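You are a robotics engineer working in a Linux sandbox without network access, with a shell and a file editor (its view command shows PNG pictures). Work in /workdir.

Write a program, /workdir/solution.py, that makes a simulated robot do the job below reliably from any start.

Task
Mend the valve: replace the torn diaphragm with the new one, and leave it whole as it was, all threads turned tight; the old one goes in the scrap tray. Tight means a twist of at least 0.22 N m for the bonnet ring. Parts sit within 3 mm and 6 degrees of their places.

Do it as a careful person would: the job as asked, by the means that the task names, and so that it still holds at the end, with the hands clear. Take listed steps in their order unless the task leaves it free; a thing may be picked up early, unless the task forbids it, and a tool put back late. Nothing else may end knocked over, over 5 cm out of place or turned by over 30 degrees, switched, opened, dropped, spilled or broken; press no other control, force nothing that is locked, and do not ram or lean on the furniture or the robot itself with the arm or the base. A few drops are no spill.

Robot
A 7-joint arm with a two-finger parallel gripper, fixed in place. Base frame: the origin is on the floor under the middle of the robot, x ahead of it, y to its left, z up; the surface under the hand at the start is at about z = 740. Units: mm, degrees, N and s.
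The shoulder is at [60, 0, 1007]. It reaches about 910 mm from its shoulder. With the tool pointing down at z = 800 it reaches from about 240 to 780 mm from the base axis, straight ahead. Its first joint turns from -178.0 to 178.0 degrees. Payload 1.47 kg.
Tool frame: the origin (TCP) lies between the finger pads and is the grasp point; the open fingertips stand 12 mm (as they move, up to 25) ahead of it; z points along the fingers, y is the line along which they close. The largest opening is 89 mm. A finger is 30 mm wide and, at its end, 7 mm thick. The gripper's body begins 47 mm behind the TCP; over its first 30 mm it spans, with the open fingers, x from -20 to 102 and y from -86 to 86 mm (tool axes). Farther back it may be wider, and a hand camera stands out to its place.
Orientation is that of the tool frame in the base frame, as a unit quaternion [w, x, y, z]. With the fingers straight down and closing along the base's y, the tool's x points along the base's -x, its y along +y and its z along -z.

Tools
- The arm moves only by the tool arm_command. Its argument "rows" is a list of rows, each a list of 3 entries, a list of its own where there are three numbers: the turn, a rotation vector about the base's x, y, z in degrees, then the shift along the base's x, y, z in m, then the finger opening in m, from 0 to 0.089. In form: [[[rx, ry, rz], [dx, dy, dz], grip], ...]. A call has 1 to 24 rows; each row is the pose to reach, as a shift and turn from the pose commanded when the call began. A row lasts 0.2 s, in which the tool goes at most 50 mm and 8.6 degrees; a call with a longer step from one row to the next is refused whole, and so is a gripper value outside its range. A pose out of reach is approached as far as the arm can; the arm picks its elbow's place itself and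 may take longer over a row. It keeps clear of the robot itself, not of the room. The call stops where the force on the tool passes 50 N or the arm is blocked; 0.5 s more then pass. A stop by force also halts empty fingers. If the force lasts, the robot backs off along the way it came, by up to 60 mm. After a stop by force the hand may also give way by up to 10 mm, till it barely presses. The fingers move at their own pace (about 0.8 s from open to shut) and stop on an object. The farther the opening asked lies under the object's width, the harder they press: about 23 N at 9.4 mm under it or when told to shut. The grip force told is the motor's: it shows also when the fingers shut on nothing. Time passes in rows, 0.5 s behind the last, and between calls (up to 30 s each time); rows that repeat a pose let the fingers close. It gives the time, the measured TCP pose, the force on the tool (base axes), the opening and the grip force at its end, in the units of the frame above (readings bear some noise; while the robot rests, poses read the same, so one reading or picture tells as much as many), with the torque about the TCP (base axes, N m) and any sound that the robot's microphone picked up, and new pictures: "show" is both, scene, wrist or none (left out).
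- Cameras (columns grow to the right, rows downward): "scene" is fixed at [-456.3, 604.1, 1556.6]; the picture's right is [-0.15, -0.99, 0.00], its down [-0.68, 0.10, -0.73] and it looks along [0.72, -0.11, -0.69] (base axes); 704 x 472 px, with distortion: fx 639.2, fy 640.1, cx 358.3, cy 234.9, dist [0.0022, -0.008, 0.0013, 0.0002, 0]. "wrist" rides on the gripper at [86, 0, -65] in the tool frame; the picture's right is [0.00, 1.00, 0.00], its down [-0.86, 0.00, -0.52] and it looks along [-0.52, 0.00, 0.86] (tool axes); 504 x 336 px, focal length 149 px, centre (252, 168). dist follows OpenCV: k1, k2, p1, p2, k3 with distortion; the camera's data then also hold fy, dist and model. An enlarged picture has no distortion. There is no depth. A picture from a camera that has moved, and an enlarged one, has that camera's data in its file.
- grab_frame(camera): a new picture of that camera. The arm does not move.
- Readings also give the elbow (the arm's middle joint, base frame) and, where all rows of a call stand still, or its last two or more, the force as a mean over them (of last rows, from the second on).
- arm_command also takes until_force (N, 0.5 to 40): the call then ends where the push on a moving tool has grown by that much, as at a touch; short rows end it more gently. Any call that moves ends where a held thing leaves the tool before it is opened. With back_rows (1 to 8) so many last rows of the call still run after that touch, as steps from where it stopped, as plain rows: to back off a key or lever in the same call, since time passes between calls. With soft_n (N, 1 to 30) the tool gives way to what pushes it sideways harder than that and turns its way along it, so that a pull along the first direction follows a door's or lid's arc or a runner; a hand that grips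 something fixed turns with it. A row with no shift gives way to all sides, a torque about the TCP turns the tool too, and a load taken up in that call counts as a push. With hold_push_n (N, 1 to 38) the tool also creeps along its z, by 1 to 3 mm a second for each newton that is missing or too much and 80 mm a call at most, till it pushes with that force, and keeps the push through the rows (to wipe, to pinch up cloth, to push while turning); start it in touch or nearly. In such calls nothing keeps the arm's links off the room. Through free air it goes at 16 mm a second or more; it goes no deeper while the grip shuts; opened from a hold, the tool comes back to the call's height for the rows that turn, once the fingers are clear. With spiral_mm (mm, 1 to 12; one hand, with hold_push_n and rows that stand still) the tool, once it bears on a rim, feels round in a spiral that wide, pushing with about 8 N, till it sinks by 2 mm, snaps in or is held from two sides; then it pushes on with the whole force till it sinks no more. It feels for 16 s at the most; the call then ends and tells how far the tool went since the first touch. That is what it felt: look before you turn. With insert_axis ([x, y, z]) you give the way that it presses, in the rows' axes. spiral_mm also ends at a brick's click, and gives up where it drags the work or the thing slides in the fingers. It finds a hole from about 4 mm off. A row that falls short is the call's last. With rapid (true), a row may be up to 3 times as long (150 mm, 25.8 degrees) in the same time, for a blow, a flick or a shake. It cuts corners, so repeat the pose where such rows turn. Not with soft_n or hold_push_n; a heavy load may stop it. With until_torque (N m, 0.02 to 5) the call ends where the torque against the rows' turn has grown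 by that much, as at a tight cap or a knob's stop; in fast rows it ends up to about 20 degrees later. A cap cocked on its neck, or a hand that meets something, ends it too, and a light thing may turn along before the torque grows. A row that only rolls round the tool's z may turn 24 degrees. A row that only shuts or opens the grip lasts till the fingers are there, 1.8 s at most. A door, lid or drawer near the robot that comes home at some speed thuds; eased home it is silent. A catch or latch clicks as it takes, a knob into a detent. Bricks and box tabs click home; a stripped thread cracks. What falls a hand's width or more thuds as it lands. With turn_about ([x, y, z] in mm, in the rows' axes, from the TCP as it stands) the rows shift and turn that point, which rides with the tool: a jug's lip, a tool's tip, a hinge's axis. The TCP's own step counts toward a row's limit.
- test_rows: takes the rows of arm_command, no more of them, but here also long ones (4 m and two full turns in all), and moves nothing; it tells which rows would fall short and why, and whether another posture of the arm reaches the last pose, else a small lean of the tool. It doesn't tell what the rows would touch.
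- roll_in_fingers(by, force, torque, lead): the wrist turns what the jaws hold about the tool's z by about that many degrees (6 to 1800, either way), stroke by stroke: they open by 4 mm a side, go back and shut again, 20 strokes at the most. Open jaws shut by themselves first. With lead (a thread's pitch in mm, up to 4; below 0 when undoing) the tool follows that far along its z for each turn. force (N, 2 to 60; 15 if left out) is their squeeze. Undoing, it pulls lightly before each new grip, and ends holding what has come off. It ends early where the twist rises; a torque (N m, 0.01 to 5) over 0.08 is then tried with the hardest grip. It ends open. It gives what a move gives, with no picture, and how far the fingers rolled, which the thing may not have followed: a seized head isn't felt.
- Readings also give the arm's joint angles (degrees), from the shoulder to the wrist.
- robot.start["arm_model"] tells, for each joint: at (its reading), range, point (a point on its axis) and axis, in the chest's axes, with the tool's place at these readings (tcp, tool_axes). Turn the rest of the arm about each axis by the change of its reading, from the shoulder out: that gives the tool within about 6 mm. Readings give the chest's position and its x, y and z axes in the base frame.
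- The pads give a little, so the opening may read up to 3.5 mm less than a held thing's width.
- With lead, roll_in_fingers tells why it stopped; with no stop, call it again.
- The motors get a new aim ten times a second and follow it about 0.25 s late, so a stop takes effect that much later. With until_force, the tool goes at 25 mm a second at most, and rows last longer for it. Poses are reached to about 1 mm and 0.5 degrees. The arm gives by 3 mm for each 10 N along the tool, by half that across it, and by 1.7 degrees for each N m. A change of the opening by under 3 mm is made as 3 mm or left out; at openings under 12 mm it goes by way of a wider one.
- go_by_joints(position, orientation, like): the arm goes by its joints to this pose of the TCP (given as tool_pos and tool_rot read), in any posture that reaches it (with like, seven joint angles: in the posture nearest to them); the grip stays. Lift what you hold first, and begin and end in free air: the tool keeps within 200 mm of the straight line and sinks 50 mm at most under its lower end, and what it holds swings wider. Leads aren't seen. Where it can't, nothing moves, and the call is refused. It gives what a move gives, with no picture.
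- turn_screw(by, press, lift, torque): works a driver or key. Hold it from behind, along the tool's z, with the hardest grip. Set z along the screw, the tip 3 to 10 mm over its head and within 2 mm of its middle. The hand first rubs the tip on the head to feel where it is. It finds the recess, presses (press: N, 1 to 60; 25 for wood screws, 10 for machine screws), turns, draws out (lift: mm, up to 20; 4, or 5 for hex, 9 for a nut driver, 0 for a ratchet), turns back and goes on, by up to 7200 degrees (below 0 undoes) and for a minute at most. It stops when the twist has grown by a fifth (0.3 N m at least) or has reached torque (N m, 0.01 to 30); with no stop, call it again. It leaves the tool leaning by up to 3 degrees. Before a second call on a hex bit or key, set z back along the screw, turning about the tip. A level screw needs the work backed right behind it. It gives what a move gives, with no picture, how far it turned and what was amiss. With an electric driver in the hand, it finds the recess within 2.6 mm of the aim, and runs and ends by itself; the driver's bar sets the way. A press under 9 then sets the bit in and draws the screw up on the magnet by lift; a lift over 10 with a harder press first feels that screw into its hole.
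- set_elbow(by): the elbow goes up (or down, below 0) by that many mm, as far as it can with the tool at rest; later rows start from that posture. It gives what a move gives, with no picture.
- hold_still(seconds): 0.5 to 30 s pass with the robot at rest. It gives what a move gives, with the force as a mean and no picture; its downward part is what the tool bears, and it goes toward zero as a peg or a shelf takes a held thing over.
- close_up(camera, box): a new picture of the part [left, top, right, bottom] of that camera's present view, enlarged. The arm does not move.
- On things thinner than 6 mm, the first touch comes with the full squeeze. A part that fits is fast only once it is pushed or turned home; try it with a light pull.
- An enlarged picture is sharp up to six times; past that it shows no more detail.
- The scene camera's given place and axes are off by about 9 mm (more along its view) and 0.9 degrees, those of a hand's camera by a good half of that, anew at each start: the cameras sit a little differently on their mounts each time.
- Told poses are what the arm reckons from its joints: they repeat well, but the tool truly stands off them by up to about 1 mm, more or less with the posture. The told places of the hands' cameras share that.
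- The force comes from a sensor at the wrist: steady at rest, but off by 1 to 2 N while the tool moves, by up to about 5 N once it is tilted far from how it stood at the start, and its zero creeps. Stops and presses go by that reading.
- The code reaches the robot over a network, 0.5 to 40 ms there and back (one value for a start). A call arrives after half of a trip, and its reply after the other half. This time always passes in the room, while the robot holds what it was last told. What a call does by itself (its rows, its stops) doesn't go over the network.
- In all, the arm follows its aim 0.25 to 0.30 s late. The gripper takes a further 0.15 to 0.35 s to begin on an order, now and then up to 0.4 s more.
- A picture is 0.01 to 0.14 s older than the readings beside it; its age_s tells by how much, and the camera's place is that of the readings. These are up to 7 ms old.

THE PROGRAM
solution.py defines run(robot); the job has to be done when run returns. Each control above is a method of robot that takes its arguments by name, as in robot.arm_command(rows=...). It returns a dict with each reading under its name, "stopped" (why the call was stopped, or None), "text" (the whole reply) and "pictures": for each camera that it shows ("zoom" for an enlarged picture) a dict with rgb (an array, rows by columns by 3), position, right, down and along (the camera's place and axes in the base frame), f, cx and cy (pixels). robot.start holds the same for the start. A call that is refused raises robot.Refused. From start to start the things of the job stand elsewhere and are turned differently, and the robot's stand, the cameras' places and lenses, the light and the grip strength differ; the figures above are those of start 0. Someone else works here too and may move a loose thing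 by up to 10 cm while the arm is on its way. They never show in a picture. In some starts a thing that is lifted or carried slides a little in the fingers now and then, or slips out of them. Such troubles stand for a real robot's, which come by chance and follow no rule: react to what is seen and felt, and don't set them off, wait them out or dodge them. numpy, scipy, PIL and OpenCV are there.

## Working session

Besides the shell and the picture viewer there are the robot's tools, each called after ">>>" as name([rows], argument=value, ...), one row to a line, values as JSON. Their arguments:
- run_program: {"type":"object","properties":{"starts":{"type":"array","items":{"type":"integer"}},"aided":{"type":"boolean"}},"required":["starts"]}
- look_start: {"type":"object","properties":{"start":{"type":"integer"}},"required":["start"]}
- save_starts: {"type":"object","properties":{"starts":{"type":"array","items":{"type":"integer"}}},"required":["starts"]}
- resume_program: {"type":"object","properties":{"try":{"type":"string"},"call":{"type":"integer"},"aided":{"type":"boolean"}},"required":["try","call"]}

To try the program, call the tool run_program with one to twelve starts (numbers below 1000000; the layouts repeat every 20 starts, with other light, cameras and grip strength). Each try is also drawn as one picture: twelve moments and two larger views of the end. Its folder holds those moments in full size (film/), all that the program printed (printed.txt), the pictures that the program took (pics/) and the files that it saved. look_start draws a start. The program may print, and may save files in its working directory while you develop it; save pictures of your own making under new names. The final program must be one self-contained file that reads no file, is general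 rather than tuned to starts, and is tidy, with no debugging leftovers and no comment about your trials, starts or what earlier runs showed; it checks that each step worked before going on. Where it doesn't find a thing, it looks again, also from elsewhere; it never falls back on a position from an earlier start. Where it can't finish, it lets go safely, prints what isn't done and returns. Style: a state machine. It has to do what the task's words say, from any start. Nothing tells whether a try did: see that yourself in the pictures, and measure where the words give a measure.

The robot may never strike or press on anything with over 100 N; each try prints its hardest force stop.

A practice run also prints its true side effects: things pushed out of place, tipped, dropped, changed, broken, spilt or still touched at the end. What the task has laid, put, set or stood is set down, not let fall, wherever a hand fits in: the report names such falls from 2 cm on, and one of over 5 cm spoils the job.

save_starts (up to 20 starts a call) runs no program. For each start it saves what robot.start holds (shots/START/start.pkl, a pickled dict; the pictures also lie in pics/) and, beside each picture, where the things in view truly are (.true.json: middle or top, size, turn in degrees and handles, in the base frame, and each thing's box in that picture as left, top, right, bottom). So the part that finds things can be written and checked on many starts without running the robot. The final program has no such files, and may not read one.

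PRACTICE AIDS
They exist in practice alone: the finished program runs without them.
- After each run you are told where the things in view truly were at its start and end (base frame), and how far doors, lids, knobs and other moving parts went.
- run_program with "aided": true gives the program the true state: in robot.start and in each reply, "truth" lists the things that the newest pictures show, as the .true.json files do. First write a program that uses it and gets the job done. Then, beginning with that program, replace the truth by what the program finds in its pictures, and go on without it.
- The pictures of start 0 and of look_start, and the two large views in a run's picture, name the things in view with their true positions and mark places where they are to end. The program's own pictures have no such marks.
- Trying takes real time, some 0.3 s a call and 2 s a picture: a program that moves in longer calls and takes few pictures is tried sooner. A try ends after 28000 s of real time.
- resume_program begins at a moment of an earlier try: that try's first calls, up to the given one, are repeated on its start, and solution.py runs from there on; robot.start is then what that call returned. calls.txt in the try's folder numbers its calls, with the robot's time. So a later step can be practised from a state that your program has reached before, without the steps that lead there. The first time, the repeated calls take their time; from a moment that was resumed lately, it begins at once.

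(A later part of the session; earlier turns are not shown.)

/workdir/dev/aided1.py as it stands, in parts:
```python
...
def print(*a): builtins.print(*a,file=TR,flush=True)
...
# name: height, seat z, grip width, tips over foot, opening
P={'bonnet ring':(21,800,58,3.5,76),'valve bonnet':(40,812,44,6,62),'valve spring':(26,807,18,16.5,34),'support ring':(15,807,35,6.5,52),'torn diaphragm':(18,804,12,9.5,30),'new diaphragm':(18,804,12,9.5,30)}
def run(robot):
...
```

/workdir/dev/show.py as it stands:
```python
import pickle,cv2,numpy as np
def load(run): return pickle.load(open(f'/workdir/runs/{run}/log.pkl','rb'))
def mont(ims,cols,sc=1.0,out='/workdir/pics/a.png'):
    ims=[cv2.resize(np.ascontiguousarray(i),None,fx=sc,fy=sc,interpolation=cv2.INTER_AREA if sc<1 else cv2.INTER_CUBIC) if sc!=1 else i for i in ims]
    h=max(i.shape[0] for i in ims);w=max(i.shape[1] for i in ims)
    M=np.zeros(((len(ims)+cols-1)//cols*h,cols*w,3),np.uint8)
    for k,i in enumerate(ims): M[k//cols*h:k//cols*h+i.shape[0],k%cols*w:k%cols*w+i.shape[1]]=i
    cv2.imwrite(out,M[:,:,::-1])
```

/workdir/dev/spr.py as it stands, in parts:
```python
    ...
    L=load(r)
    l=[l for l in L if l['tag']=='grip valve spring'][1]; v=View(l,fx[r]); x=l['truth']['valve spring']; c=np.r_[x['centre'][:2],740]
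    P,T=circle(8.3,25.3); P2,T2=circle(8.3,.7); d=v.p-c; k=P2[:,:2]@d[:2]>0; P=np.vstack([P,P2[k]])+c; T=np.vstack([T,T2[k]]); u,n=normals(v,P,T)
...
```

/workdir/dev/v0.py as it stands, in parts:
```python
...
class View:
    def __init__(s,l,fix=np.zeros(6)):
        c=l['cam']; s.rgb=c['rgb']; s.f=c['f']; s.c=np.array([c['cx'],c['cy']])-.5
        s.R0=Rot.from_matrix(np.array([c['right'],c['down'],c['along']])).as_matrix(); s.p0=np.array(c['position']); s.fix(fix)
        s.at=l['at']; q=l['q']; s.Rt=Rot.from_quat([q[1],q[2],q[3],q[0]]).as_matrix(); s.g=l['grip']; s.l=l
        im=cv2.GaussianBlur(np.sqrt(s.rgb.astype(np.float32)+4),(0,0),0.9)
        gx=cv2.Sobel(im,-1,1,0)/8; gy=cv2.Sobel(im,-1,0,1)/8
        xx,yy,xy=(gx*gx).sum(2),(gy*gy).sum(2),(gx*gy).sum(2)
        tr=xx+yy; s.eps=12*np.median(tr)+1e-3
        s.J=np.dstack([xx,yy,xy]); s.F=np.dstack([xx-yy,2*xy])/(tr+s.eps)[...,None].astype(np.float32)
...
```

View /workdir/pics/a.png

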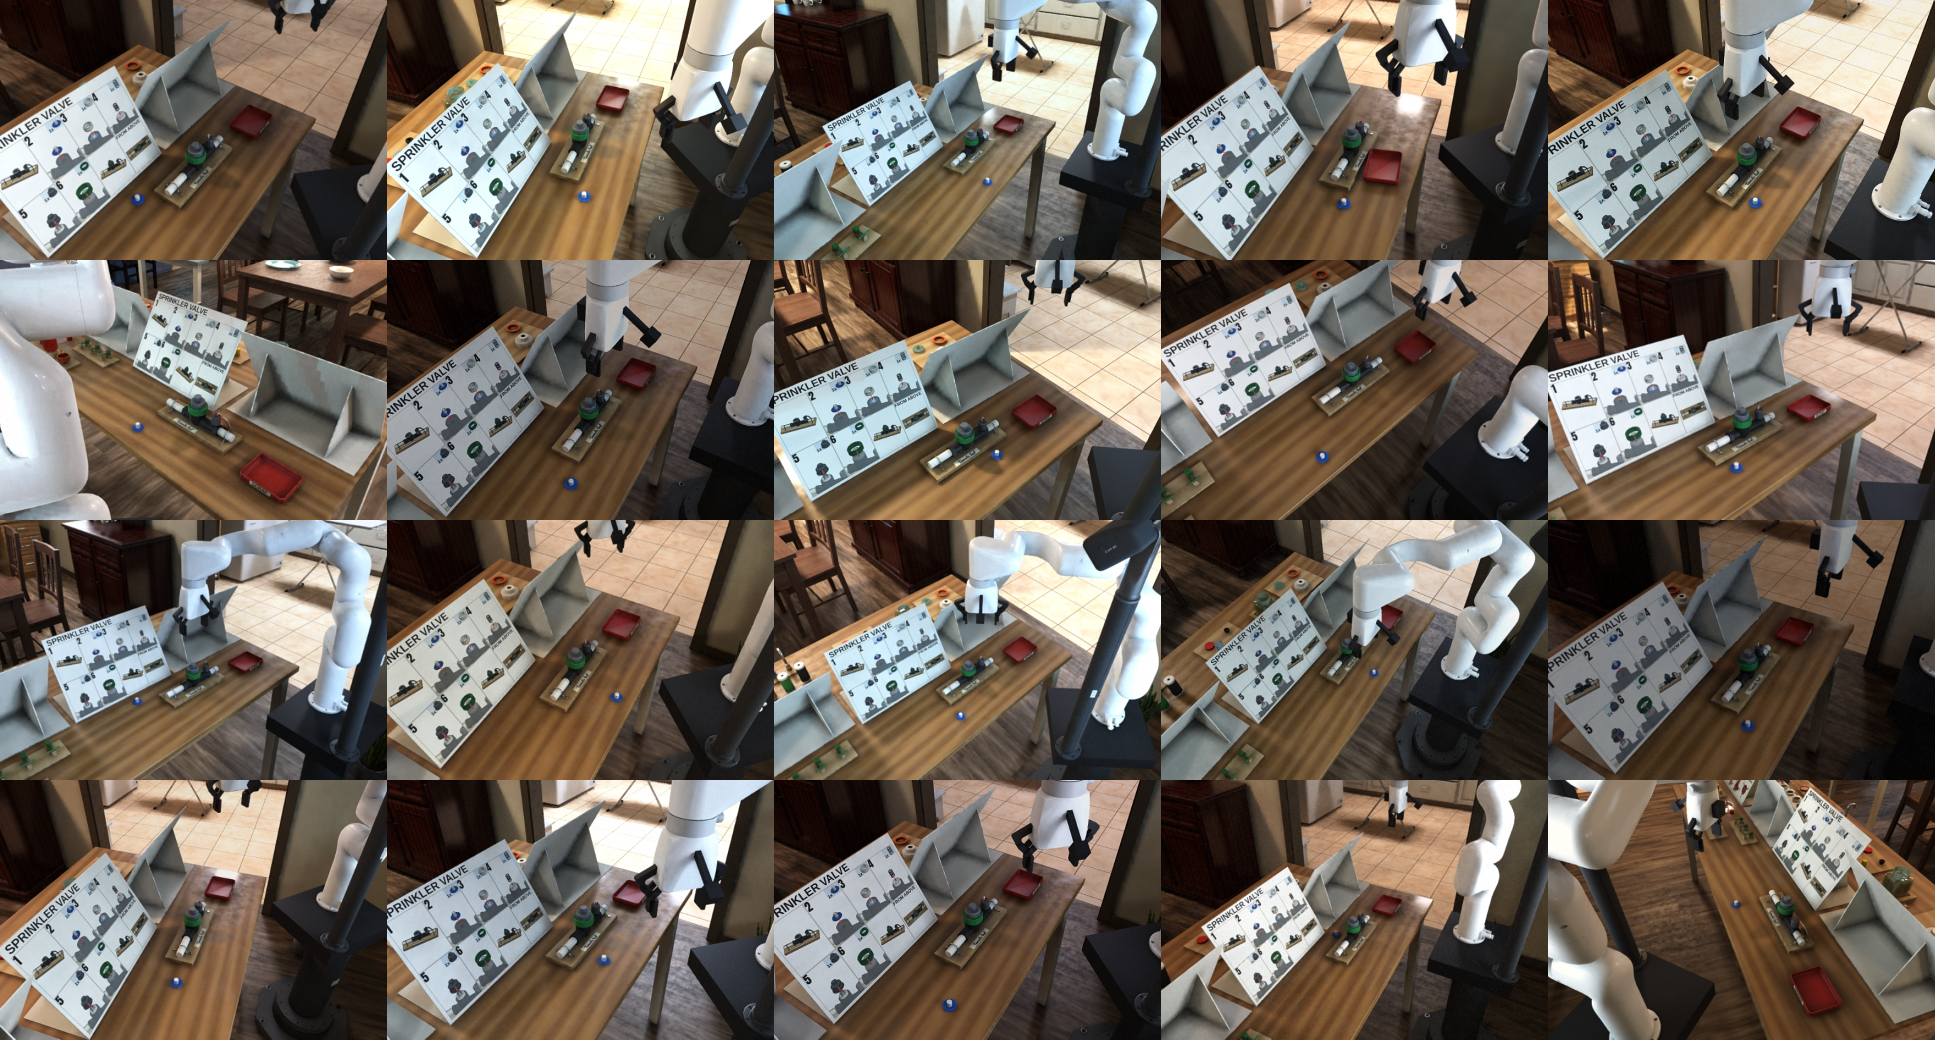

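```bash
mkdir -p /workdir/src; cd /workdir/src; cat > a_vision.py <<'E'
import itertools
from collections import namedtuple

import cv2
import numpy as np
from scipy.spatial.transform import Rotation

UP = np.array([0.0, 0.0, 1.0])
TABLE = 740.0
RIM = TABLE + 72.0          # the mouth of the valve's body

Pose = namedtuple("Pose", "at axes")     # origin, and a matrix with the axes as columns


def unit(v):
    return v / np.maximum(np.linalg.norm(v, axis=-1, keepdims=True), 1e-9)


def turn(vector):
    """The matrix of a rotation vector in degrees."""
    return Rotation.from_rotvec(np.asarray(vector, float), degrees=True).as_matrix()


def heading(degrees):
    return turn(UP * degrees)[:, 0]


def bearing(v):
    return np.degrees(np.arctan2(v[1], v[0]))


def wrap(degrees):
    return (degrees + 180.0) % 360.0 - 180.0


def level(point, z):
    return np.array([point[0], point[1], z], float)


def apart(a, b):
    return float(np.hypot(a[0] - b[0], a[1] - b[1]))


def upright(point, z):
    return Pose(level(point, z), np.eye(3))


def tilt(pose):
    return float(np.degrees(np.arccos(np.clip(pose.axes[2, 2], -1, 1))))


def grid(*axes):
    return np.array(list(itertools.product(*axes)), float)


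def span(half, step):
    return np.arange(-np.floor(half / step), np.floor(half / step) + 1) * step


def fingertip(opening):
    """How far the fingertips stand ahead of the TCP."""
    return float(np.interp(opening, [0, 18, 36, 58, 75, 89], [24.6, 25.5, 24.7, 21.5, 17.4, 12.4]))


# ---------------------------------------------------------------- shapes

def circle(radius, z):
    a = np.linspace(0, 2 * np.pi, int(24 + 2 * radius), endpoint=False)
    return (np.c_[radius * np.cos(a), radius * np.sin(a), np.full(len(a), z)],
            np.c_[-np.sin(a), np.cos(a), np.zeros(len(a))])


def line(start, end, step):
    start, end = np.array(start, float), np.array(end, float)
    count = max(2, int(np.linalg.norm(end - start) / step))
    return np.linspace(start, end, count + 2)[1:-1], np.tile(unit(end - start), (count, 1))


def joined(curves):
    return tuple(np.vstack(c) for c in zip(*curves))


class Turned:
    """A round part: its outline in (radius, height), and the corners and walls that show as edges."""
    phases = (0,)

    def __init__(self, outline, corners, walls=()):
        self.outline = np.array(outline, float)
        self.circles = joined([circle(*outline[i]) for i in corners])
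        self.walls = [(outline[i][0], outline[i][1], outline[i + 1][1]) for i in walls]
        solid = np.zeros((1000, 400), np.uint8)
        cv2.fillPoly(solid, [np.round((self.outline + [0, 30]) * 10).astype(np.int32)], 1)
        self.solid = cv2.erode(solid, np.ones((5, 5), np.uint8), borderType=cv2.BORDER_REFLECT)

    def edges(self, eye):
        curves = [self.circles]
        for radius, low, high in self.walls:
            far = np.hypot(eye[0], eye[1])
            if far > 1.2 * radius:
                for side in (1, -1):
                    foot = radius * heading(bearing(eye) + side * np.degrees(np.arccos(radius / far)))
                    curves.append(line(foot + low * UP, foot + high * UP, 2.0))
        return joined(curves)

    def hides(self, points, eye):
        steps = np.r_[0.6, 1.2, np.arange(2.0, 70.0)]
        rays = points[:, None] + unit(eye - points)[:, None] * steps[:, None]
        r = np.minimum(np.hypot(rays[..., 0], rays[..., 1]) * 10, 399).astype(int)
        z = np.clip((rays[..., 2] + 30) * 10, 0, 999).astype(int)
        return self.solid[z, r].any(1)


class Coil:
    """The spring: five turns of wire between two flat rings."""
    phases = range(0, 360, 30)

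    def __init__(self, radius=8.3, wire=0.7, height=26.0, turns=5):
        a = np.linspace(0, 2 * np.pi * turns, 22 * turns)
        rise = (height - 2 * wire) / a[-1]
        helix = (np.c_[radius * np.cos(a), radius * np.sin(a), wire + rise * a],
                 unit(np.c_[-np.sin(a), np.cos(a), np.full(len(a), rise / radius)]))
        self.centre, self.along = joined([helix, circle(radius, wire), circle(radius, height - wire)])
        self.outline = np.array([(radius + wire, 0), (radius + wire, height)])
        self.wire = wire

    def edges(self, eye):
        side = self.wire * unit(np.cross(self.along, eye - self.centre))
        return joined([(self.centre + side, self.along), (self.centre - side, self.along)])

    def hides(self, points, eye):
        return np.zeros(len(points), bool)


BODY = Turned([(0, -29), (24.6, -29), (24.6, -1.2), (23.6, 0), (19.9, 0), (18.7, -1.3), (18.7, -8), (0, -8)],
              corners=(2, 3, 4, 5))
DISC = Turned([(0, 0), (18, 0.2), (18.1, 2.1), (17.4, 2.8), (6.65, 2.7), (6.65, 16.25), (5.2, 18), (0, 18)],
              corners=(1, 2, 4, 5, 6), walls=(4,))
HOOP = Turned([(14, 0), (17.1, 0), (18.1, 1.2), (18.1, 14.3), (17.1, 15), (14, 15)],
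              corners=(0, 2, 3, 4, 5), walls=(2,))
CAP = Turned([(0, 0), (24.5, 0), (24.5, 3.3), (21.65, 4), (21.65, 23), (19.8, 25.6), (10.9, 26), (10.9, 39),
              (9.9, 40), (0, 40)], corners=(1, 2, 3, 4, 5, 7, 8), walls=(3,))
NUT = Turned([(25, 0), (28.9, 0), (28.9, 19.8), (28, 21.2), (22.4, 21), (22.4, 18), (25, 18)],
             corners=(1, 2, 3, 4), walls=(1,))
COIL = Coil()


# ---------------------------------------------------------------- pictures

def sample(image, pixels):
    """The image's values at these pixels, zero outside of it."""
    flat = pixels.reshape(-1, 2).astype(np.float32)
    padded = np.vstack([flat, np.zeros((-len(flat) % 1000, 2), np.float32)]).reshape(-1, 1000, 2)
    values = cv2.remap(image, padded, None, cv2.INTER_LINEAR).reshape(padded.shape[0] * 1000, -1)
    return values[:len(flat)].reshape(*pixels.shape[:-1], -1)


class View:
    """A picture with its camera, the hand that may hide part of it, and the field of its edges."""

    def __init__(self, picture, hand=None, opening=0.0, mount_error=np.zeros(6)):
        self.rgb, self.f = picture["rgb"], picture["f"]
        self.centre = np.array([picture["cx"], picture["cy"]]) - 0.5
        self.size = np.array(self.rgb.shape[1::-1])
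        axes = np.array([picture["right"], picture["down"], picture["along"]])
        self.told = Pose(np.array(picture["position"], float), Rotation.from_matrix(axes.T).as_matrix())
        self.hand, self.opening = hand, opening
        self.correct(mount_error)
        smooth = cv2.GaussianBlur(np.sqrt(self.rgb.astype(np.float32) + 4), (0, 0), 0.9)
        gx, gy = cv2.Sobel(smooth, -1, 1, 0) / 8, cv2.Sobel(smooth, -1, 0, 1) / 8
        xx, yy, xy = (gx * gx).sum(2), (gy * gy).sum(2), (gx * gy).sum(2)
        grain = np.float32(12 * np.median(xx + yy) + 1e-3)
        self.strength = np.dstack([xx - yy, 2 * xy]) / grain
        self.field = np.dstack([xx - yy, 2 * xy]) / (xx + yy + grain)[..., None]

    def correct(self, mount_error):
        self.eye = self.told.at + self.told.axes @ mount_error[:3]
        self.axes = self.told.axes @ turn(mount_error[3:])

    def project(self, points):
        local = (points - self.eye) @ self.axes
        return local[..., :2] / np.maximum(local[..., 2:], 1e-3) * self.f + self.centre

    def lift(self, pixels, z):
        """Where the rays through these pixels come to height z."""
        flat = (np.asarray(pixels, float) - self.centre) / self.f
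        rays = np.concatenate([flat, np.ones_like(flat[..., :1])], -1) @ self.axes.T
        return self.eye + rays * ((z - self.eye[2]) / np.minimum(rays[..., 2:], -1e-3))

    def scale(self, point):
        """Pixels to the millimetre at this point."""
        return self.f / max((point - self.eye) @ self.axes[:, 2], 1.0)

    def shows(self, points):
        """Which points lie in the picture and aren't behind the hand."""
        pixels = self.project(points)
        seen = (pixels > 3).all(-1) & (pixels < self.size - 4).all(-1)
        if self.hand is not None:
            start = (points - self.hand.at) @ self.hand.axes
            way = (self.eye - points) @ self.hand.axes
            pad, tip = self.opening / 2 + 0.2, fingertip(self.opening)
            boxes = (((-16, pad, -60), (16, pad + 8.5, tip + 0.7)), ((-16, pad, -60), (16, pad + 18, tip - 16)),
                     ((-25, -1, -100), (25, 80, -40)))
            for (low, high), side in itertools.product(boxes, (1, -1)):
                mirror = np.array([1, side, 1])
                a, b = ((np.array(c) - start * mirror) / (way * mirror + 1e-9) for c in (low, high))
                seen &= np.minimum(np.maximum(a, b).min(-1), 1) <= np.maximum(np.minimum(a, b).max(-1), 0)
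        return seen

    def trace(self, points, tangents):
        """The pixels of points on edges, and the edges' normals there."""
        pixels = self.project(points)
        along = unit(self.project(points + 0.1 * tangents) - pixels)
        return pixels, along[..., ::-1] * [-1, 1]

    def agreement(self, pixels, normals, field=None):
        """How well the picture has edges with these normals at these pixels, from -1 to 1."""
        values = sample(self.field if field is None else field, pixels)
        nx, ny = normals[..., 0], normals[..., 1]
        return values[..., 0] * (nx * nx - ny * ny) + values[..., 1] * 2 * nx * ny

    def nearest_edges(self, pixels, normals, reach):
        """How many pixels along each normal the nearest good edge lies, and its weight."""
        steps = span(reach + 0.5, 0.5)
        along = pixels[:, None] + steps[:, None] * normals[:, None]
        height = np.sqrt(np.maximum(self.agreement(along, normals[:, None], self.strength), 0))
        inner = height[:, 1:-1]
        peaks = (inner >= height[:, :-2]) & (inner > height[:, 2:])
        merit = peaks * inner / (inner + 1.5) * np.exp(-1.5 * (steps[1:-1] / reach) ** 2)
        best = merit.argmax(1) + 1
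        a, b, c = (height[np.arange(len(best)), best + k] for k in (-1, 0, 1))
        offset = steps[best] + np.clip(0.25 * (a - c) / np.minimum(a - 2 * b + c, -1e-6), -0.5, 0.5)
        return offset, (merit.max(1) > 0) * b * b / (b * b + 1) / (1 + (3 * offset / reach) ** 2)


# ---------------------------------------------------------------- fitting shapes to pictures

def outline_in(view, shapes, pose, others=()):
    """The visible edge points and their tangents, for (shape, height) pairs stacked at a pose."""
    placed = [(shape, Pose(pose.at + z * pose.axes[:, 2], pose.axes)) for shape, z in shapes]
    curves = []
    for shape, (at, axes) in placed:
        points, tangents = shape.edges((view.eye - at) @ axes)
        curves.append((points @ axes.T + at, tangents @ axes.T))
    points, tangents = joined(curves)
    seen = view.shows(points)
    for shape, (at, axes) in placed + list(others):
        seen &= ~shape.hides((points - at) @ axes, (view.eye - at) @ axes)
    return points[seen], tangents[seen]


def quality(views, shapes, pose, others=()):
    """The share of the shapes' edges that the pictures show at this pose."""
    values = [view.agreement(*view.trace(*edges)) for view in views
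              for edges in [outline_in(view, shapes, pose, others)] if len(edges[0])]
    return float(sum(v.sum() for v in values) / max(sum(len(v) for v in values), 60 * len(views)))


def scan(view, shapes, poses, shifts, step, others=(), keep=4):
    """The few distinct shifted poses at which the edges agree best with the picture."""
    blurred = cv2.GaussianBlur(view.field, (0, 0), max(0.55 * step * view.scale(poses[0].at), 0.6))
    found = []
    for pose in poses:
        points, tangents = outline_in(view, shapes, pose, others)
        if len(points) < 15:
            continue
        thin = max(1, len(points) // 110)
        points, normals = points[::thin], view.trace(points[::thin], tangents[::thin])[1]
        score = np.concatenate([view.agreement(view.project(points + some[:, None]), normals, blurred).mean(1)
                                for some in np.array_split(shifts, len(shifts) // 4000 + 1)])
        for _ in range(keep):
            best = score.argmax()
            found.append((score[best], Pose(pose.at + shifts[best], pose.axes)))
            score[np.linalg.norm(shifts - shifts[best], axis=1) < 2.5 * step] = -1
    return [pose for _, pose in sorted(found, key=lambda item: -item[0])[:keep]]


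def edge_errors(view, points, tangents, reach):
    """For each point: the pixels to its edge, their weight, and their change as the point moves."""
    pixels, normals = view.trace(points, tangents)
    offset, weight = view.nearest_edges(pixels, normals, max(2.0, reach * view.scale(points.mean(0))))
    local = (points - view.eye) @ view.axes
    slope = np.c_[normals, -(normals * local[:, :2]).sum(1) / local[:, 2]] * view.f / local[:, 2:]
    return offset, weight, slope @ view.axes.T


def refine(views, shapes, pose, freedom, others=(), frame=np.eye(3), reaches=(1.5, 1.0, 0.7, 0.5, 0.4, 0.4)):
    """Draws a pose onto the edges; freedom gives its leeway along (mm) and about (degrees) the frame's axes."""
    prior, moved = np.diag(4.0 / np.square(freedom)), np.zeros(6)
    for reach in reaches:
        normal, pull = prior.copy(), -prior @ moved
        for view in views:
            points, tangents = outline_in(view, shapes, pose, others)
            if len(points) > 10:
                offset, weight, slope = edge_errors(view, points, tangents, reach)
                rows = np.hstack([slope @ frame, np.radians(np.cross(points - pose.at, slope)) @ frame])
                normal += rows.T @ (rows * weight[:, None])
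                pull += rows.T @ (weight * offset)
        step = np.linalg.solve(normal, pull)
        moved += step
        pose = Pose(pose.at + frame @ step[:3], turn(frame @ step[3:]) @ pose.axes)
    return pose


def best_fit(views, shapes, guesses, freedom, others=(), frame=np.eye(3)):
    """The best of the refined guesses, as (quality, pose)."""
    poses = [refine(views, shapes, guess, freedom, others, frame) for guess in guesses]
    return max(((quality(views, shapes, pose, others), pose) for pose in poses),
               key=lambda item: item[0], default=(0.0, None))


def spun(shape, pose):
    """The pose at each turn about its own axis that makes the shape look different."""
    return [Pose(pose.at, pose.axes @ turn(UP * phase)) for phase in shape.phases]


WHOLE_VALVE = ((NUT, -12.0), (CAP, 0.0))


def calibrate(views, valve):
    """The hand camera's mounting error and the valve's axis, from views all round the shut valve."""
    def rows_for(view, points, slope):
        about = np.radians(np.cross(points - view.eye, slope))
        return np.hstack([-slope @ view.told.axes, -about @ view.told.axes, slope[:, :2]])

    seen_at = []
    for view in views:
        view.correct(np.zeros(6))
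        pose = upright(valve, RIM)
        frame = np.c_[view.axes[:, :2], unit(pose.at + 15 * UP - view.eye)]
        shifts = grid(span(13, 0.8), span(13, 0.8), span(16, 4.0)) @ frame.T
        guesses = scan(view, WHOLE_VALVE, [pose], shifts, 0.8)
        seen_at.append(best_fit([view], WHOLE_VALVE, guesses, [5, 5, 5, 0.5, 0.5, 0.01])[1] or pose)
    prior, state = np.diag([0.1, 0.1, 0.05, 10, 10, 10, 0.01, 0.01]), np.zeros(8)
    for reach in (None,) * 5 + (1.2, 0.8, 0.6, 0.5, 0.4, 0.4):
        normal, pull = prior.copy(), -prior @ state
        pose = upright(valve[:2] + state[6:], RIM)
        for view, seen in zip(views, seen_at):
            view.correct(state[:6])
            points, tangents = outline_in(view, WHOLE_VALVE, pose)
            if len(points) < 10:
                continue
            offset, weight, slope = edge_errors(view, points, tangents, reach or 1.0)
            if reach is None:
                pixels, normals = view.trace(points, tangents)
                view.correct(np.zeros(6))
                offset = ((view.project((points - pose.at) @ seen.axes.T + seen.at) - pixels) * normals).sum(1)
                weight = np.full(len(offset), 1 / (1 + np.abs(offset).mean()))
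            rows = rows_for(view, points, slope)
            normal += rows.T @ (rows * weight[:, None])
            pull += rows.T @ (weight * offset)
        state += np.linalg.solve(normal, pull)
    for view in views:
        view.correct(state[:6])
    pose = upright(valve[:2] + state[6:], RIM)
    return state[:6], pose.at, [quality([view], WHOLE_VALVE, pose) for view in views]
E
cat > ../dev/h.py <<'E'
import sys; sys.path.insert(0,'/workdir/src')
from a_vision import *
from show import *
import time,glob,os
RUNS=['009_start%d'%i for i in (0,1,2,3,5,6,7,8)]+['013_start%d'%i for i in list(range(9,20))+[27]]
def hand(l): q=l['q']; return Pose(np.array(l['at']),Rotation.from_quat([q[1],q[2],q[3],q[0]]).as_matrix())
def mk(l,fix=np.zeros(6)): return View(l['cam'],hand(l),l['grip'],fix)
def draw(v,shapes,pose,others=(),sc=1.5,im=None,col=(255,0,0)):
    if im is None: im=cv2.resize(v.rgb,None,fx=sc,fy=sc,interpolation=cv2.INTER_CUBIC)
    for u in v.project(outline_in(v,shapes,pose,others)[0]): cv2.circle(im,tuple(np.round((u+.5)*sc-.5).astype(int).tolist()),1,col,-1)
    return im
E
cd ../dev; cat > t.py <<'E'
from h import *
out={}
rng=np.random.default_rng(0)
for r in RUNS:
    L=load(r); V=np.array(L[4]['truth']['bonnet ring']['centre'],float); t=time.time()
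    vs=[mk(l) for l in L if l['tag']=='cal']
    fix,c,q=calibrate(vs,V+rng.normal(0,2,3)); 
    f2,c2,q2=calibrate([vs[i] for i in (0,2,4,5,6,7)],V+rng.normal(0,2,3))
    out[r]=(fix,c); print(r,fix.round(2),(c-V)[:2].round(2),np.round([min(q),max(q)],2),(f2-fix).round(2),(c2-c)[:2].round(2),round(time.time()-t,1))
pickle.dump(out,open('cal.pkl','wb'))
E
python3 t.py
```

```text
009_start0 [ 0.92 -1.3   9.25  0.22 -0.01 -0.13] [-0.23  0.36] [0.58 0.69] [-0.01 -0.03  0.05 -0.02  0.   -0.01] [-0.01  0.  ] 7.1
009_start1 [-1.17  1.42  0.2   0.29 -0.16  0.05] [-0.07  0.31] [0.58 0.68] [-0.15 -0.16  0.1  -0.07  0.06  0.  ] [ 0.01 -0.02] 7.4
009_start2 [ 5.64 -4.02 -6.36  0.33 -0.05  0.02] [0.44 0.35] [0.61 0.7 ] [-0.23  0.02  0.06  0.01  0.09 -0.02] [-0.05 -0.02] 7.6
009_start3 [ 2.88 -4.02  4.11  0.2  -0.22 -0.2 ] [ 1.01 -0.07] [0.56 0.67] [-0.26 -0.06  0.05 -0.04  0.11 -0.01] [-0.02 -0.03] 6.7
009_start5 [ 2.17 -3.16  0.66 -0.2  -0.15  0.01] [-1.01  0.85] [0.5  0.68] [-0.01  0.11  0.02  0.05 -0.01 -0.14] [-0.03  0.02] 7.2
009_start6 [-3.84  3.93 11.64 -0.36 -0.31 -0.1 ] [0.18 0.04] [0.56 0.64] [ 0.03  0.08  0.03  0.04 -0.02 -0.03] [-0.03 -0.01] 7.3
009_start7 [-0.15  0.74 -0.61 -0.2   0.3   0.2 ] [-0.25 -0.35] [0.56 0.63] [-0.05  0.03  0.04  0.01  0.03  0.06] [0.02 0.03] 6.9
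009_start8 [ 2.45 -5.79  5.29 -0.18 -0.06 -0.05] [ 0.07 -0.12] [0.53 0.61] [-0.01  0.02  0.1   0.01  0.01  0.05] [-0.03 -0.03] 6.4
013_start9 [0.06 2.19 1.06 0.21 0.15 0.14] [0.73 0.28] [0.41 0.59] [ 0.01  0.18  0.06  0.08 -0.02 -0.1 ] [-0.01  0.03] 6.6
013_start10 [ 9.79 -3.32  2.66 -0.52  0.15 -0.1 ] [ 0.21 -0.08] [0.64 0.73] [-0.08  0.08  0.07  0.04  0.03  0.01] [ 0.01 -0.01] 7.5
013_start11 [-4.04  1.58  3.42  0.16 -0.19 -0.03] [-0.9 -0.2] [0.51 0.56] [-0.07 -0.18  0.09 -0.08  0.02 -0.  ] [-0.    0.04] 5.8
013_start12 [ 1.54  3.17  2.19 -0.12  0.03 -0.2 ] [-0.34  0.29] [0.57 0.66] [-0.08  0.17  0.07  0.08  0.04  0.06] [-0.   -0.01] 8.1
013_start13 [ 0.69 -6.1  -1.76  0.16 -0.19  0.  ] [ 0.06 -0.01] [0.53 0.63] [-0.18  0.16  0.05  0.07  0.08  0.02] [ 0.04 -0.01] 7.2
013_start14 [-1.5  -5.46 -0.03 -0.42 -0.23 -0.21] [0.19 0.29] [0.46 0.59] [-0.01 -0.06  0.31 -0.03  0.03  0.08] [ 0.06 -0.09] 7.1
013_start15 [ 0.73 -1.55 -0.38  0.4  -0.06 -0.04] [-0.33  0.58] [0.57 0.67] [-0.08  0.15  0.1   0.06  0.03 -0.02] [-0.03 -0.02] 5.3
013_start16 [ 1.61 -2.05  2.06 -0.03 -0.07 -0.09] [0.09 0.13] [0.64 0.7 ] [ 0.04  0.02  0.04  0.01 -0.02 -0.01] [-0.05  0.03] 5.8
013_start17 [-3.5  -1.93 -9.5   0.01 -0.3  -0.09] [-0.41  0.35] [0.59 0.7 ] [ 0.11  0.17  0.1   0.06 -0.05 -0.09] [ 0.03 -0.03] 4.9
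013_start18 [-1.54 -0.13  5.02 -0.04 -0.38 -0.23] [-0.07  0.15] [0.61 0.7 ] [-0.04  0.11  0.1   0.05  0.02  0.03] [0.01 0.  ] 5.6
013_start19 [-1.07 -3.55 -3.29 -0.23 -0.3  -0.07] [0.29 0.45] [0.6  0.71] [-0.17 -0.    0.15 -0.    0.07  0.01] [-0.01 -0.01] 6.2
013_start27 [ 0.86 -2.97 10.1  -0.61 -0.2  -0.02] [ 0.22 -0.07] [0.49 0.57] [-0.01 -0.05  0.09 -0.02  0.01  0.07] [ 0.04 -0.04] 7.0
```

```bash
cd /workdir/dev; cat > t2.py <<'E'
from h import *
cal=pickle.load(open('cal.pkl','rb'))
SH={'bonnet ring':NUT,'valve bonnet':CAP,'valve spring':COIL,'support ring':HOOP,'torn diaphragm':DISC,'new diaphragm':DISC}
H={'bonnet ring':21,'valve bonnet':40,'valve spring':26,'support ring':15,'torn diaphragm':18,'new diaphragm':18}
SEAT={'bonnet ring':800,'valve bonnet':812,'valve spring':807,'support ring':807,'torn diaphragm':804,'new diaphragm':804}
def around(n,V):
    o=[(BODY,upright(V,812))]
    if n=='valve spring': o+=[(HOOP,upright(V,807)),(DISC,upright(V,804))]
    if n=='bonnet ring': o+=[(CAP,upright(V,812))]
    return o
rng=np.random.default_rng(0); S={}
for r in RUNS[int(sys.argv[1])::2]:
    L=load(r); fix,V=cal[r]; Vt=np.array(L[4]['truth']['bonnet ring']['centre'],float)
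    for i,l in enumerate(L):
        t,_,n=l['tag'].partition(' ')
        if n not in l['truth'] or t not in('pre','left','held','grip'): continue
        x=l['truth'][n]; c=np.array(x['centre'],float); foot=c[2]-H[n]/2; v=mk(l,fix); sh=SH[n]; t0=time.time()
        if x['tilt']>30: continue
        inv=apart(c,Vt)<10
        if t in('pre','left') and not inv:
            z=740 if foot<742 else 744
            g=upright(c+rng.uniform(-12,12,3),z); G=scan(v,[(sh,0)],spun(sh,g),grid(span(20,1.),span(20,1.),[0]),1.)
            q,p=best_fit([v],[(sh,0)],G,[5,5,.5,.3,.3,30 if sh is COIL else .01]); key='table'
        elif t in('pre','left'):
            g=upright(V,SEAT[n]); o=around(n,V)
            G=scan(v,[(sh,0)],spun(sh,g),grid(span(2,.7),span(2,.7),np.arange(-1,9,1.)),.7,o)
            q,p=best_fit([v],[(sh,0)],G,[1.5,1.5,5,5,5,30 if sh is COIL else .01],o); key='seat'
        elif t=='held':
            hd=v.hand; g=upright(hd.at,foot+rng.uniform(-3,3)); o=[(CAP,upright(V,812))] if n=='bonnet ring' and inv else []
            G=scan(v,[(sh,0)],spun(sh,g),grid(span(5,.7),span(1,.7),span(7,1.))@hd.axes.T,.7,o)
            q,p=best_fit([v],[(sh,0)],G,[5,1,5,1,8,30 if sh is COIL else .01],o,hd.axes); key='held'
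        else: continue
        cc=p.at+p.axes[:,2]*H[n]/2; e=(cc-c-(V-Vt)*[1,1,0])@v.hand.axes
        rel=(cc-v.hand.at)@v.hand.axes
        S.setdefault((key,n),[]).append(np.r_[e,tilt(p)-x['tilt'],q,time.time()-t0,rel[1] if key=='held' else apart(p.at,V) if inv else 0])
        if np.abs(e).max()>1.6 or abs(tilt(p)-x['tilt'])>3 or q<.25: print(r,i,l['tag'],key,e.round(1),round(tilt(p),1),x['tilt'],round(q,2))
for k in sorted(S):
    a=np.array(S[k]); print(k,len(a),'med',np.median(a,0).round(2),'sd',(1.48*np.median(abs(a-np.median(a,0)),0))[[0,1,2,3,6]].round(2),'qmin',a[:,4].min().round(2))
E
(python3 t2.py 0 > o0.txt &  python3 t2.py 1 > o1.txt; wait); cat o0.txt o1.txt
```

```text
009_start0 30 held torn diaphragm held [-4.5  0.1  4.4] 1.9 1 0.5
009_start0 39 held new diaphragm held [-3.3  0.4  3.7] 1.8 0 0.51
009_start2 30 held torn diaphragm held [-5.3 -0.8  5.8] 2.9 0 0.46
009_start2 39 held new diaphragm held [-4.6  0.3  4.1] 2.2 0 0.53
009_start5 30 held torn diaphragm held [-6.6 -0.9  4.3] 1.7 0 0.45
009_start5 39 held new diaphragm held [-6.3 -1.   4.8] 1.2 0 0.47
009_start7 30 held torn diaphragm held [-4.3  0.5  3.7] 2.4 0 0.46
009_start7 39 held new diaphragm held [-3.3 -0.4  3.9] 2.7 0 0.43
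013_start9 30 held torn diaphragm held [-3.4 -0.6  3.3] 0.9 0 0.43
013_start9 39 held new diaphragm held [-3.5  0.   3.5] 1.4 0 0.49
013_start9 52 left valve spring seat [ 2.   0.2 -1.5] 0.0 0 0.5
013_start11 28 pre torn diaphragm seat [-1.6  0.1  1.9] 0.4 0 0.83
013_start11 30 held torn diaphragm held [-5.4  0.7  5. ] 0.2 0 0.41
013_start11 39 held new diaphragm held [-3.5 -0.5  3.3] 0.9 0 0.44
013_start11 40 left new diaphragm seat [-1.7 -0.4  2.6] 0.1 0 0.8
013_start13 30 held torn diaphragm held [-3.  -1.   3.3] 1.4 0 0.43
013_start13 39 held new diaphragm held [-4.3 -0.   4.3] 1.2 0 0.44
013_start13 40 left new diaphragm seat [-1.3  0.4  1.7] 0.1 0 0.82
013_start15 30 held torn diaphragm held [-5.7  0.4  5.1] 1.3 0 0.48
013_start15 39 held new diaphragm held [-5.1  0.2  4.1] 2.0 0 0.49
013_start17 30 held torn diaphragm held [-5.3 -0.4  5. ] 1.0 0 0.48
013_start17 39 held new diaphragm held [-3.7  0.4  3.6] 1.4 0 0.49
013_start19 30 held torn diaphragm held [-4.7 -0.7  4.5] 2.4 1 0.44
013_start19 39 held new diaphragm held [-4.4 -0.4  4.6] 3.1 0 0.49
('held', 'bonnet ring') 18 med [-0.35 -0.17  0.34  0.24  0.7   0.07  0.06] sd [0.49 0.67 0.37 0.26 0.22] qmin 0.59
('held', 'new diaphragm') 10 med [-4.01  0.02  4.01  1.58  0.49  0.04  0.07] sd [0.81 0.57 0.5  0.6  0.19] qmin 0.43
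('held', 'support ring') 20 med [-0.11 -0.23  0.11  0.4   0.74  0.05  0.04] sd [0.65 0.51 0.4  0.33 0.23] qmin 0.67
('held', 'torn diaphragm') 10 med [-5.03 -0.51  4.44  1.33  0.45  0.05 -0.04] sd [0.91 0.65 0.9  0.55 0.31] qmin 0.41
('held', 'valve bonnet') 18 med [-0.3  -0.19  0.11  0.33  0.53  0.07 -0.03] sd [0.58 0.43 0.31 0.12 0.17] qmin 0.46
('held', 'valve spring') 18 med [ 0.16 -0.17 -0.28  0.21  0.46  0.09 -0.03] sd [0.52 0.45 0.99 0.38 0.17] qmin 0.42
('seat', 'bonnet ring') 10 med [ 0.25 -0.15  0.12  0.59  0.7   0.09  0.38] sd [0.15 0.04 0.16 0.16 0.1 ] qmin 0.62
('seat', 'new diaphragm') 10 med [-0.79 -0.18  0.76  0.18  0.83  0.06  0.58] sd [0.55 0.59 0.3  0.12 0.16] qmin 0.8
('seat', 'support ring') 20 med [ 0.11 -0.07 -0.51  0.3   0.77  0.07  0.56] sd [0.59 0.28 0.29 0.15 0.22] qmin 0.72
('seat', 'torn diaphragm') 10 med [-0.83 -0.15  0.75  0.28  0.81  0.06  0.86] sd [0.11 0.13 0.3  0.09 0.27] qmin 0.76
('seat', 'valve bonnet') 18 med [-0.09 -0.13 -0.05  0.14  0.62  0.1   0.28] sd [0.31 0.13 0.19 0.09 0.16] qmin 0.56
('seat', 'valve spring') 18 med [ 0.65 -0.07 -0.75  0.56  0.52  0.16  0.88] sd [0.45 0.18 0.41 0.41 0.45] qmin 0.49
('table', 'bonnet ring') 18 med [ 0.02 -0.15  0.78  0.1   0.78  0.07  0.  ] sd [0.35 0.44 0.17 0.03 0.  ] qmin 0.65
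('table', 'new diaphragm') 10 med [-0.24 -0.43 -0.05  0.06  0.91  0.06  0.  ] sd [0.48 0.23 0.15 0.04 0.  ] qmin 0.86
('table', 'support ring') 20 med [ 0.31 -0.07 -0.48  0.05  0.9   0.06  0.  ] sd [0.16 0.3  0.17 0.02 0.  ] qmin 0.87
('table', 'torn diaphragm') 10 med [-0.4  -0.13  0.2   0.05  0.82  0.06  0.  ] sd [0.24 0.39 0.2  0.02 0.  ] qmin 0.75
('table', 'valve bonnet') 18 med [-0.12 -0.11  0.05  0.06  0.67  0.08  0.  ] sd [0.33 0.43 0.17 0.03 0.  ] qmin 0.58
('table', 'valve spring') 20 med [-0.23 -0.13 -0.06  0.05  0.51  0.17  0.  ] sd [0.66 0.36 0.15 0.04 0.  ] qmin 0.42
009_start1 22 held valve spring held [ 1.7 -0.5 -0.5] 0.3 0 0.53
009_start1 30 held torn diaphragm held [-4.1 -0.1  4.2] 0.5 0 0.51
009_start1 37 pre new diaphragm table [-7.6 -5.2 -0.3] 0.0 0 0.89
009_start1 38 pre new diaphragm table [ 0.4 -0.5  0. ] 0.0 0 0.13
009_start1 41 held new diaphragm held [-4.7 -0.3  4.9] 0.1 0 0.49
009_start1 49 held valve spring held [ 1.6  0.4 -0.3] 0.2 0 0.48
009_start3 30 held torn diaphragm held [-4.4  0.7  4.5] 2.7 0 0.53
009_start3 39 held new diaphragm held [-4.1  0.3  4.3] 3.1 0 0.52
009_start3 48 left valve spring seat [ 1.9 -0.3 -1.1] 0.2 0 0.55
009_start6 20 pre valve spring seat [ 1.   0.2 -1.6] 0.8 0 0.51
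009_start6 30 held torn diaphragm held [-4.   0.1  4.2] 1.3 0 0.44Traceback (most recent call last):
  File "/workdir/dev/t2.py", line 33, in <module>
    cc=p.at+p.axes[:,2]*H[n]/2; e=(cc-c-(V-Vt)*[1,1,0])@v.hand.axes
       ^^^^
AttributeError: 'NoneType' object has no attribute 'at'
```

```bash
cd /workdir/dev; cat > t3.py <<'E'
from h import *
cal=pickle.load(open('cal.pkl','rb'))
ims=[]
for r,i in (('013_start11',39),('013_start11',40),('013_start11',37),('013_start19',30),('013_start19',28),('013_start19',48-7)):
    L=load(r); fix,V=cal[r]; l=L[i]; v=mk(l,fix); n=l['tag'].split(' ',1)[1]; Vt=np.array(L[4]['truth']['bonnet ring']['centre'],float)
    c=np.array(l['truth'][n]['centre'])+(V-Vt)*[1,1,0]
    sh=DISC if 'diaph' in n else HOOP
    p=upright(c,c[2]-(9 if sh is DISC else 7.5))
    ims.append(draw(v,[(sh,0)],p,sc=1.3))
mont(ims,3)
E
python3 t3.py
```

```text
(no output)
```

View /workdir/pics/a.png

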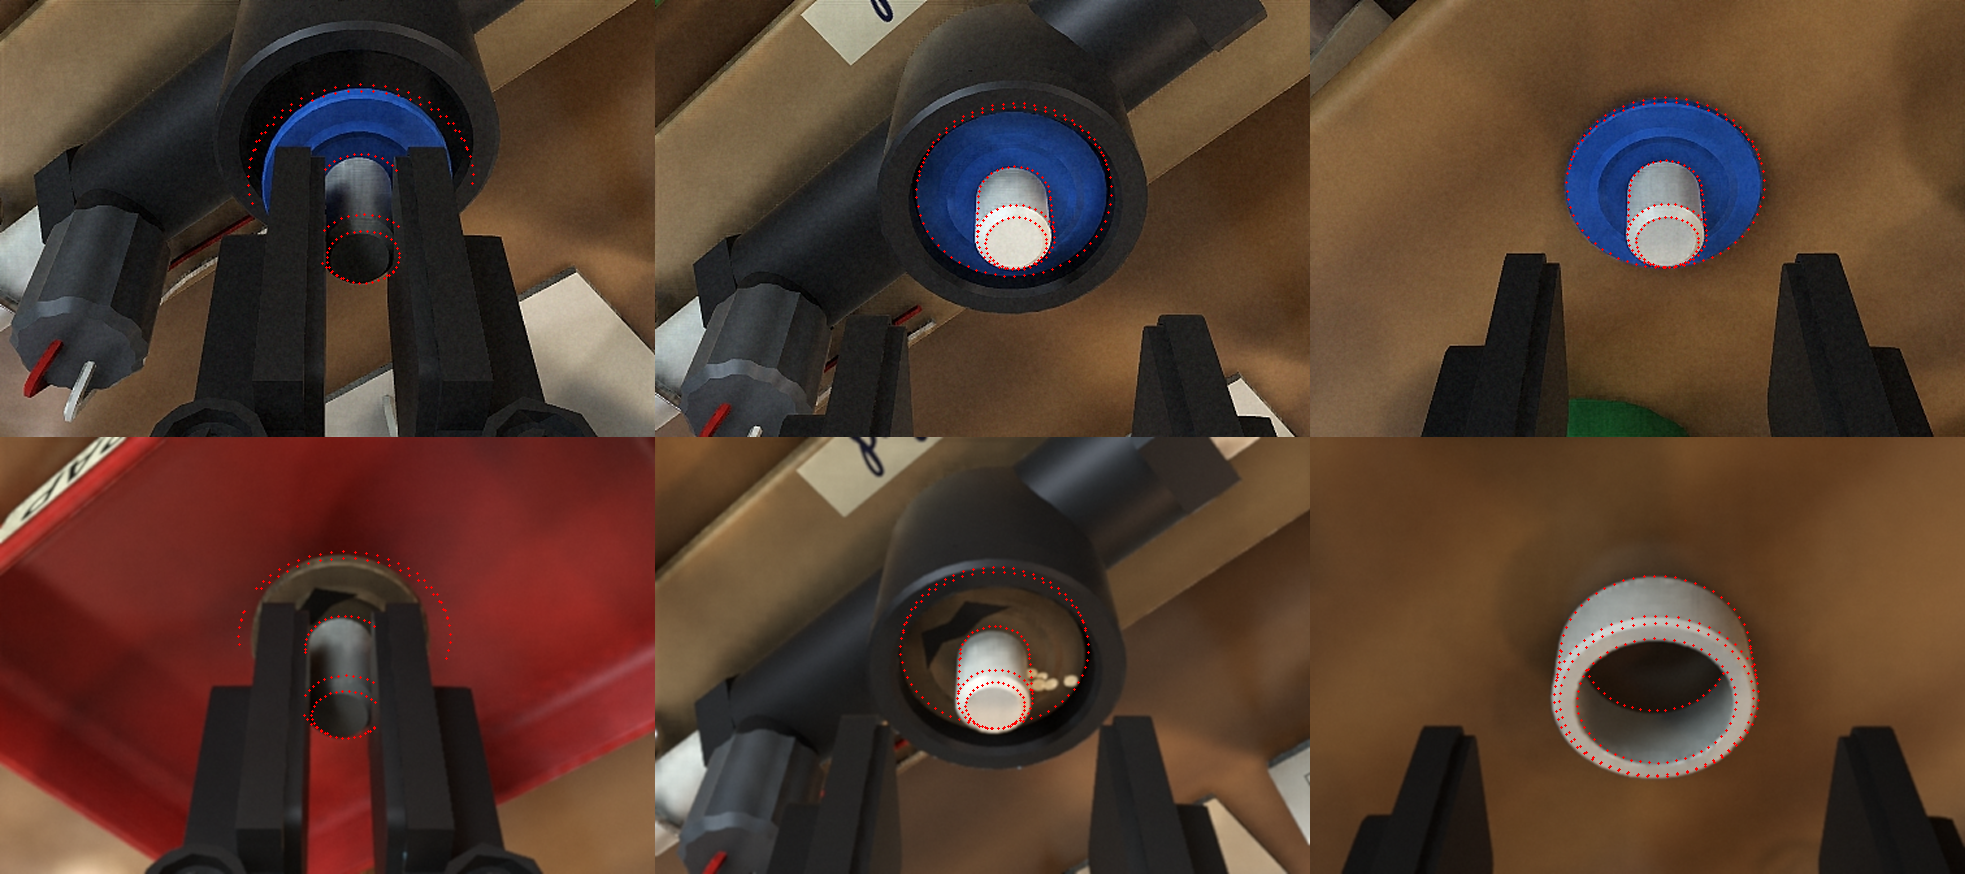

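```bash
cd /workdir/dev; python3 - <<'E'
import re
s=open('../src/a_vision.py').read()
s=s.replace("shape.edges((view.eye - at) @ axes)","shape.edges(np.linalg.solve(axes, view.eye - at))")
s=s.replace("seen &= ~shape.hides((points - at) @ axes, (view.eye - at) @ axes)","seen &= ~shape.hides(np.linalg.solve(axes, (points - at).T).T, np.linalg.solve(axes, view.eye - at))")
open('../src/a_vision.py','w').write(s)
E
cat > t3.py <<'E'
from h import *
cal=pickle.load(open('cal.pkl','rb'))
for r in RUNS:
    L=load(r); fix,V=cal[r]; out=[]
    for l in L:
        if l['tag'] in('grip new diaphragm','grip support ring','grip valve spring','grip valve bonnet'):
            n=l['tag'][5:]
            if n not in l['truth'] or l['truth'][n]['centre'][2]>790: continue
            sh={'new diaphragm':DISC,'support ring':HOOP,'valve spring':COIL,'valve bonnet':CAP}[n]
            v=mk(l,fix); hd=v.hand; best=[]
            for s in (np.arange(.8,.95,.01) if sh is DISC else np.arange(.92,1.03,.01)):
                g=Pose(level(hd.at,740),hd.axes@np.diag([1,s,1])@hd.axes.T)
                G=scan(v,[(sh,0)],spun(sh,g),grid(span(3,.5),span(1,.5),[0])@hd.axes.T,.5,keep=2)
                q,p=best_fit([v],[(sh,0)],G,[5,1,.05,.3,.3,30 if sh is COIL else .01],(),hd.axes); best.append((q,s,p))
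            q,s,p=max(best,key=lambda x:x[0]); out.append(f"{n[:9]} g{l['grip']} s{s:.2f} q{q:.2f} {((p.at-hd.at)@hd.axes)[:2].round(1)}")
    print(r[4:],' | '.join(out))
E
python3 t3.py
```

```text
start0 new diaph g10.9 s0.80 q0.69 [ 0.6 -0. ] | support r g35.5 s1.00 q0.84 [0.7 0.3] | valve spr g18.4 s0.99 q0.51 [0.8 0.2] | valve bon g42.9 s1.00 q0.57 [-0.6  0. ]
start1 new diaph g10.8 s0.81 q0.72 [1.6 0. ] | support r g36.1 s1.00 q0.80 [ 1.1 -0.1] | valve spr g18.4 s1.02 q0.52 [ 1.4 -0.2] | valve bon g42.8 s1.00 q0.57 [1.  0.5]
start2 new diaph g10.9 s0.81 q0.69 [ 0. -0.] | support r g35.6 s0.99 q0.86 [ 0.6 -0. ] | valve spr g18.5 s1.00 q0.54 [0.2 0.6] | valve bon g42.9 s0.99 q0.60 [-0.6 -0.1]
start3 new diaph g10.9 s0.80 q0.74 [-0.8  0.1] | support r g36.1 s0.98 q0.83 [-1.1 -0.1] | valve spr g17.6 s0.96 q0.52 [0.1 0.2] | valve bon g42.8 s0.99 q0.59 [-0.7 -0.3]
start5 new diaph g10.8 s0.85 q0.71 [ 0.5 -0.2] | support r g36.0 s1.00 q0.83 [ 0.5 -0.4] | valve spr g18.3 s1.01 q0.54 [-0.1 -0.1] | valve bon g42.8 s1.00 q0.56 [-0.7 -0.1]
start6 new diaph g10.7 s0.85 q0.67 [-0.5 -0. ] | support r g35.9 s1.00 q0.82 [-0.4  0.4] | valve spr g18.5 s1.01 q0.50 [-0.2  0.1] | valve bon g42.9 s1.00 q0.52 [-1.2  0.3]
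start7 new diaph g10.8 s0.85 q0.63 [-0.1  0. ] | support r g35.5 s1.00 q0.79 [ 0.6 -0.1] | valve spr g18.0 s1.00 q0.46 [ 1.1 -0.5]
start8 new diaph g10.9 s0.82 q0.71 [-0.8 -0.3] | support r g36.1 s1.00 q0.76 [ 0.1 -0. ] | valve spr g18.5 s1.00 q0.50 [0.9 0.2] | valve bon g42.8 s0.99 q0.50 [-0.1 -0. ]
start9 new diaph g10.8 s0.82 q0.66 [-0.7 -0.2] | support r g36.0 s1.00 q0.76 [-1.3  0.1] | valve spr g18.4 s1.00 q0.50 [-0.2 -0.1] | valve bon g42.8 s0.99 q0.49 [-0.7  0. ]
start10 new diaph g10.8 s0.86 q0.69 [0.7 0.2] | support r g35.7 s0.99 q0.86 [-0.1  0.4] | valve spr g18.3 s1.00 q0.55 [-0. -0.] | valve bon g42.9 s1.00 q0.64 [-0.  0.]
start11 new diaph g10.8 s0.80 q0.60 [ 0.9 -0.1] | support r g35.6 s0.99 q0.78 [ 0.2 -0.4] | valve spr g18.4 s1.00 q0.49 [1.6 0. ] | valve bon g42.9 s0.99 q0.50 [1.2 0. ]
start12 new diaph g11.2 s0.83 q0.72 [0.5 0. ] | support r g35.6 s1.00 q0.80 [ 1.5 -0.1] | valve spr g18.5 s0.98 q0.50 [ 1.4 -0.2] | valve bon g42.8 s0.99 q0.53 [-0.4 -0.1]
start13 new diaph g10.6 s0.83 q0.71 [-0.7 -0. ] | support r g36.1 s0.99 q0.82 [ 0.3 -0.1] | valve spr g18.2 s1.00 q0.55 [0.6 0.2] | valve bon g42.9 s0.99 q0.51 [-0.3 -0.3]
start14 new diaph g10.8 s0.83 q0.70 [-1.8  0.4] | support r g35.9 s1.00 q0.75 [-0.4  0.3] | valve spr g18.4 s1.00 q0.50 [-1.4  0.2] | valve bon g42.9 s0.99 q0.49 [-0.5  0.5]
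start15 new diaph g10.8 s0.82 q0.72 [-0.4  0.3] | support r g35.6 s0.99 q0.83 [0.8 0. ] | valve spr g17.6 s0.98 q0.49 [-0.4  0. ] | valve bon g42.8 s1.00 q0.56 [ 0.3 -0.1]
start16 new diaph g10.9 s0.83 q0.78 [-0.8 -0.4] | support r g35.8 s1.00 q0.85 [-0.1  0. ] | valve spr g18.2 s1.01 q0.57 [ 0.1 -0.1] | valve bon g42.9 s1.00 q0.57 [-0.5  0.2]
start17 new diaph g10.7 s0.80 q0.74 [0.3 0.2] | support r g35.5 s1.00 q0.85 [0.8 0.1] | valve spr g17.8 s1.01 q0.52 [-0.9  0.2] | valve bon g42.9 s1.00 q0.60 [-0.3 -0. ]
start18 new diaph g10.8 s0.85 q0.81 [-1.2  0.2] | support r g36.0 s1.00 q0.84 [-0.9  0.1] | valve spr g18.4 s1.01 q0.53 [-0.1  0.5] | valve bon g42.8 s0.99 q0.56 [0.2 0.3]
start19 new diaph g10.8 s0.80 q0.69 [-1.1  0.1] | support r g35.6 s0.99 q0.82 [-0.4 -0.2] | valve spr g18.4 s0.98 q0.52 [0.6 0.1]
start27 new diaph g10.8 s0.85 q0.58 [-0.6 -0. ] | support r g36.0 s0.99 q0.76 [ 0.8 -0.2] | valve spr g18.5 s1.01 q0.42 [ 1.2 -0. ] | valve bon g42.7 s0.99 q0.44 [-0.3  0.1]
```

```bash
cd /workdir/dev; cat > t3.py <<'E'
from h import *
cal=pickle.load(open('cal.pkl','rb')); ims=[]
for r in ('013_start11','013_start16','013_start18'):
    L=load(r); fix,V=cal[r]; out=[]
    for l in L:
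        if l['tag'] in('grip new diaphragm',):
            sh=DISC; v=mk(l,fix); hd=v.hand
            for s in (.86,):
                g=Pose(level(hd.at,740),hd.axes@np.diag([1,s,1])@hd.axes.T)
                G=scan(v,[(sh,0)],spun(sh,g),grid(span(3,.5),span(1,.5),[0])@hd.axes.T,.5,keep=2)
                q,p=best_fit([v],[(sh,0)],G,[5,1,.05,.3,.3,.01],(),hd.axes)
                u=v.project(p.at+8*UP).astype(int)*3
                v.rgb=(255*(v.rgb/255)**.6).astype(np.uint8)
                ims.append(draw(v,[(sh,0)],p,sc=3)[u[1]-300:u[1]+330,u[0]-300:u[0]+300])
mont(ims,3)
E
python3 t3.py
```

```text
(no output)
```

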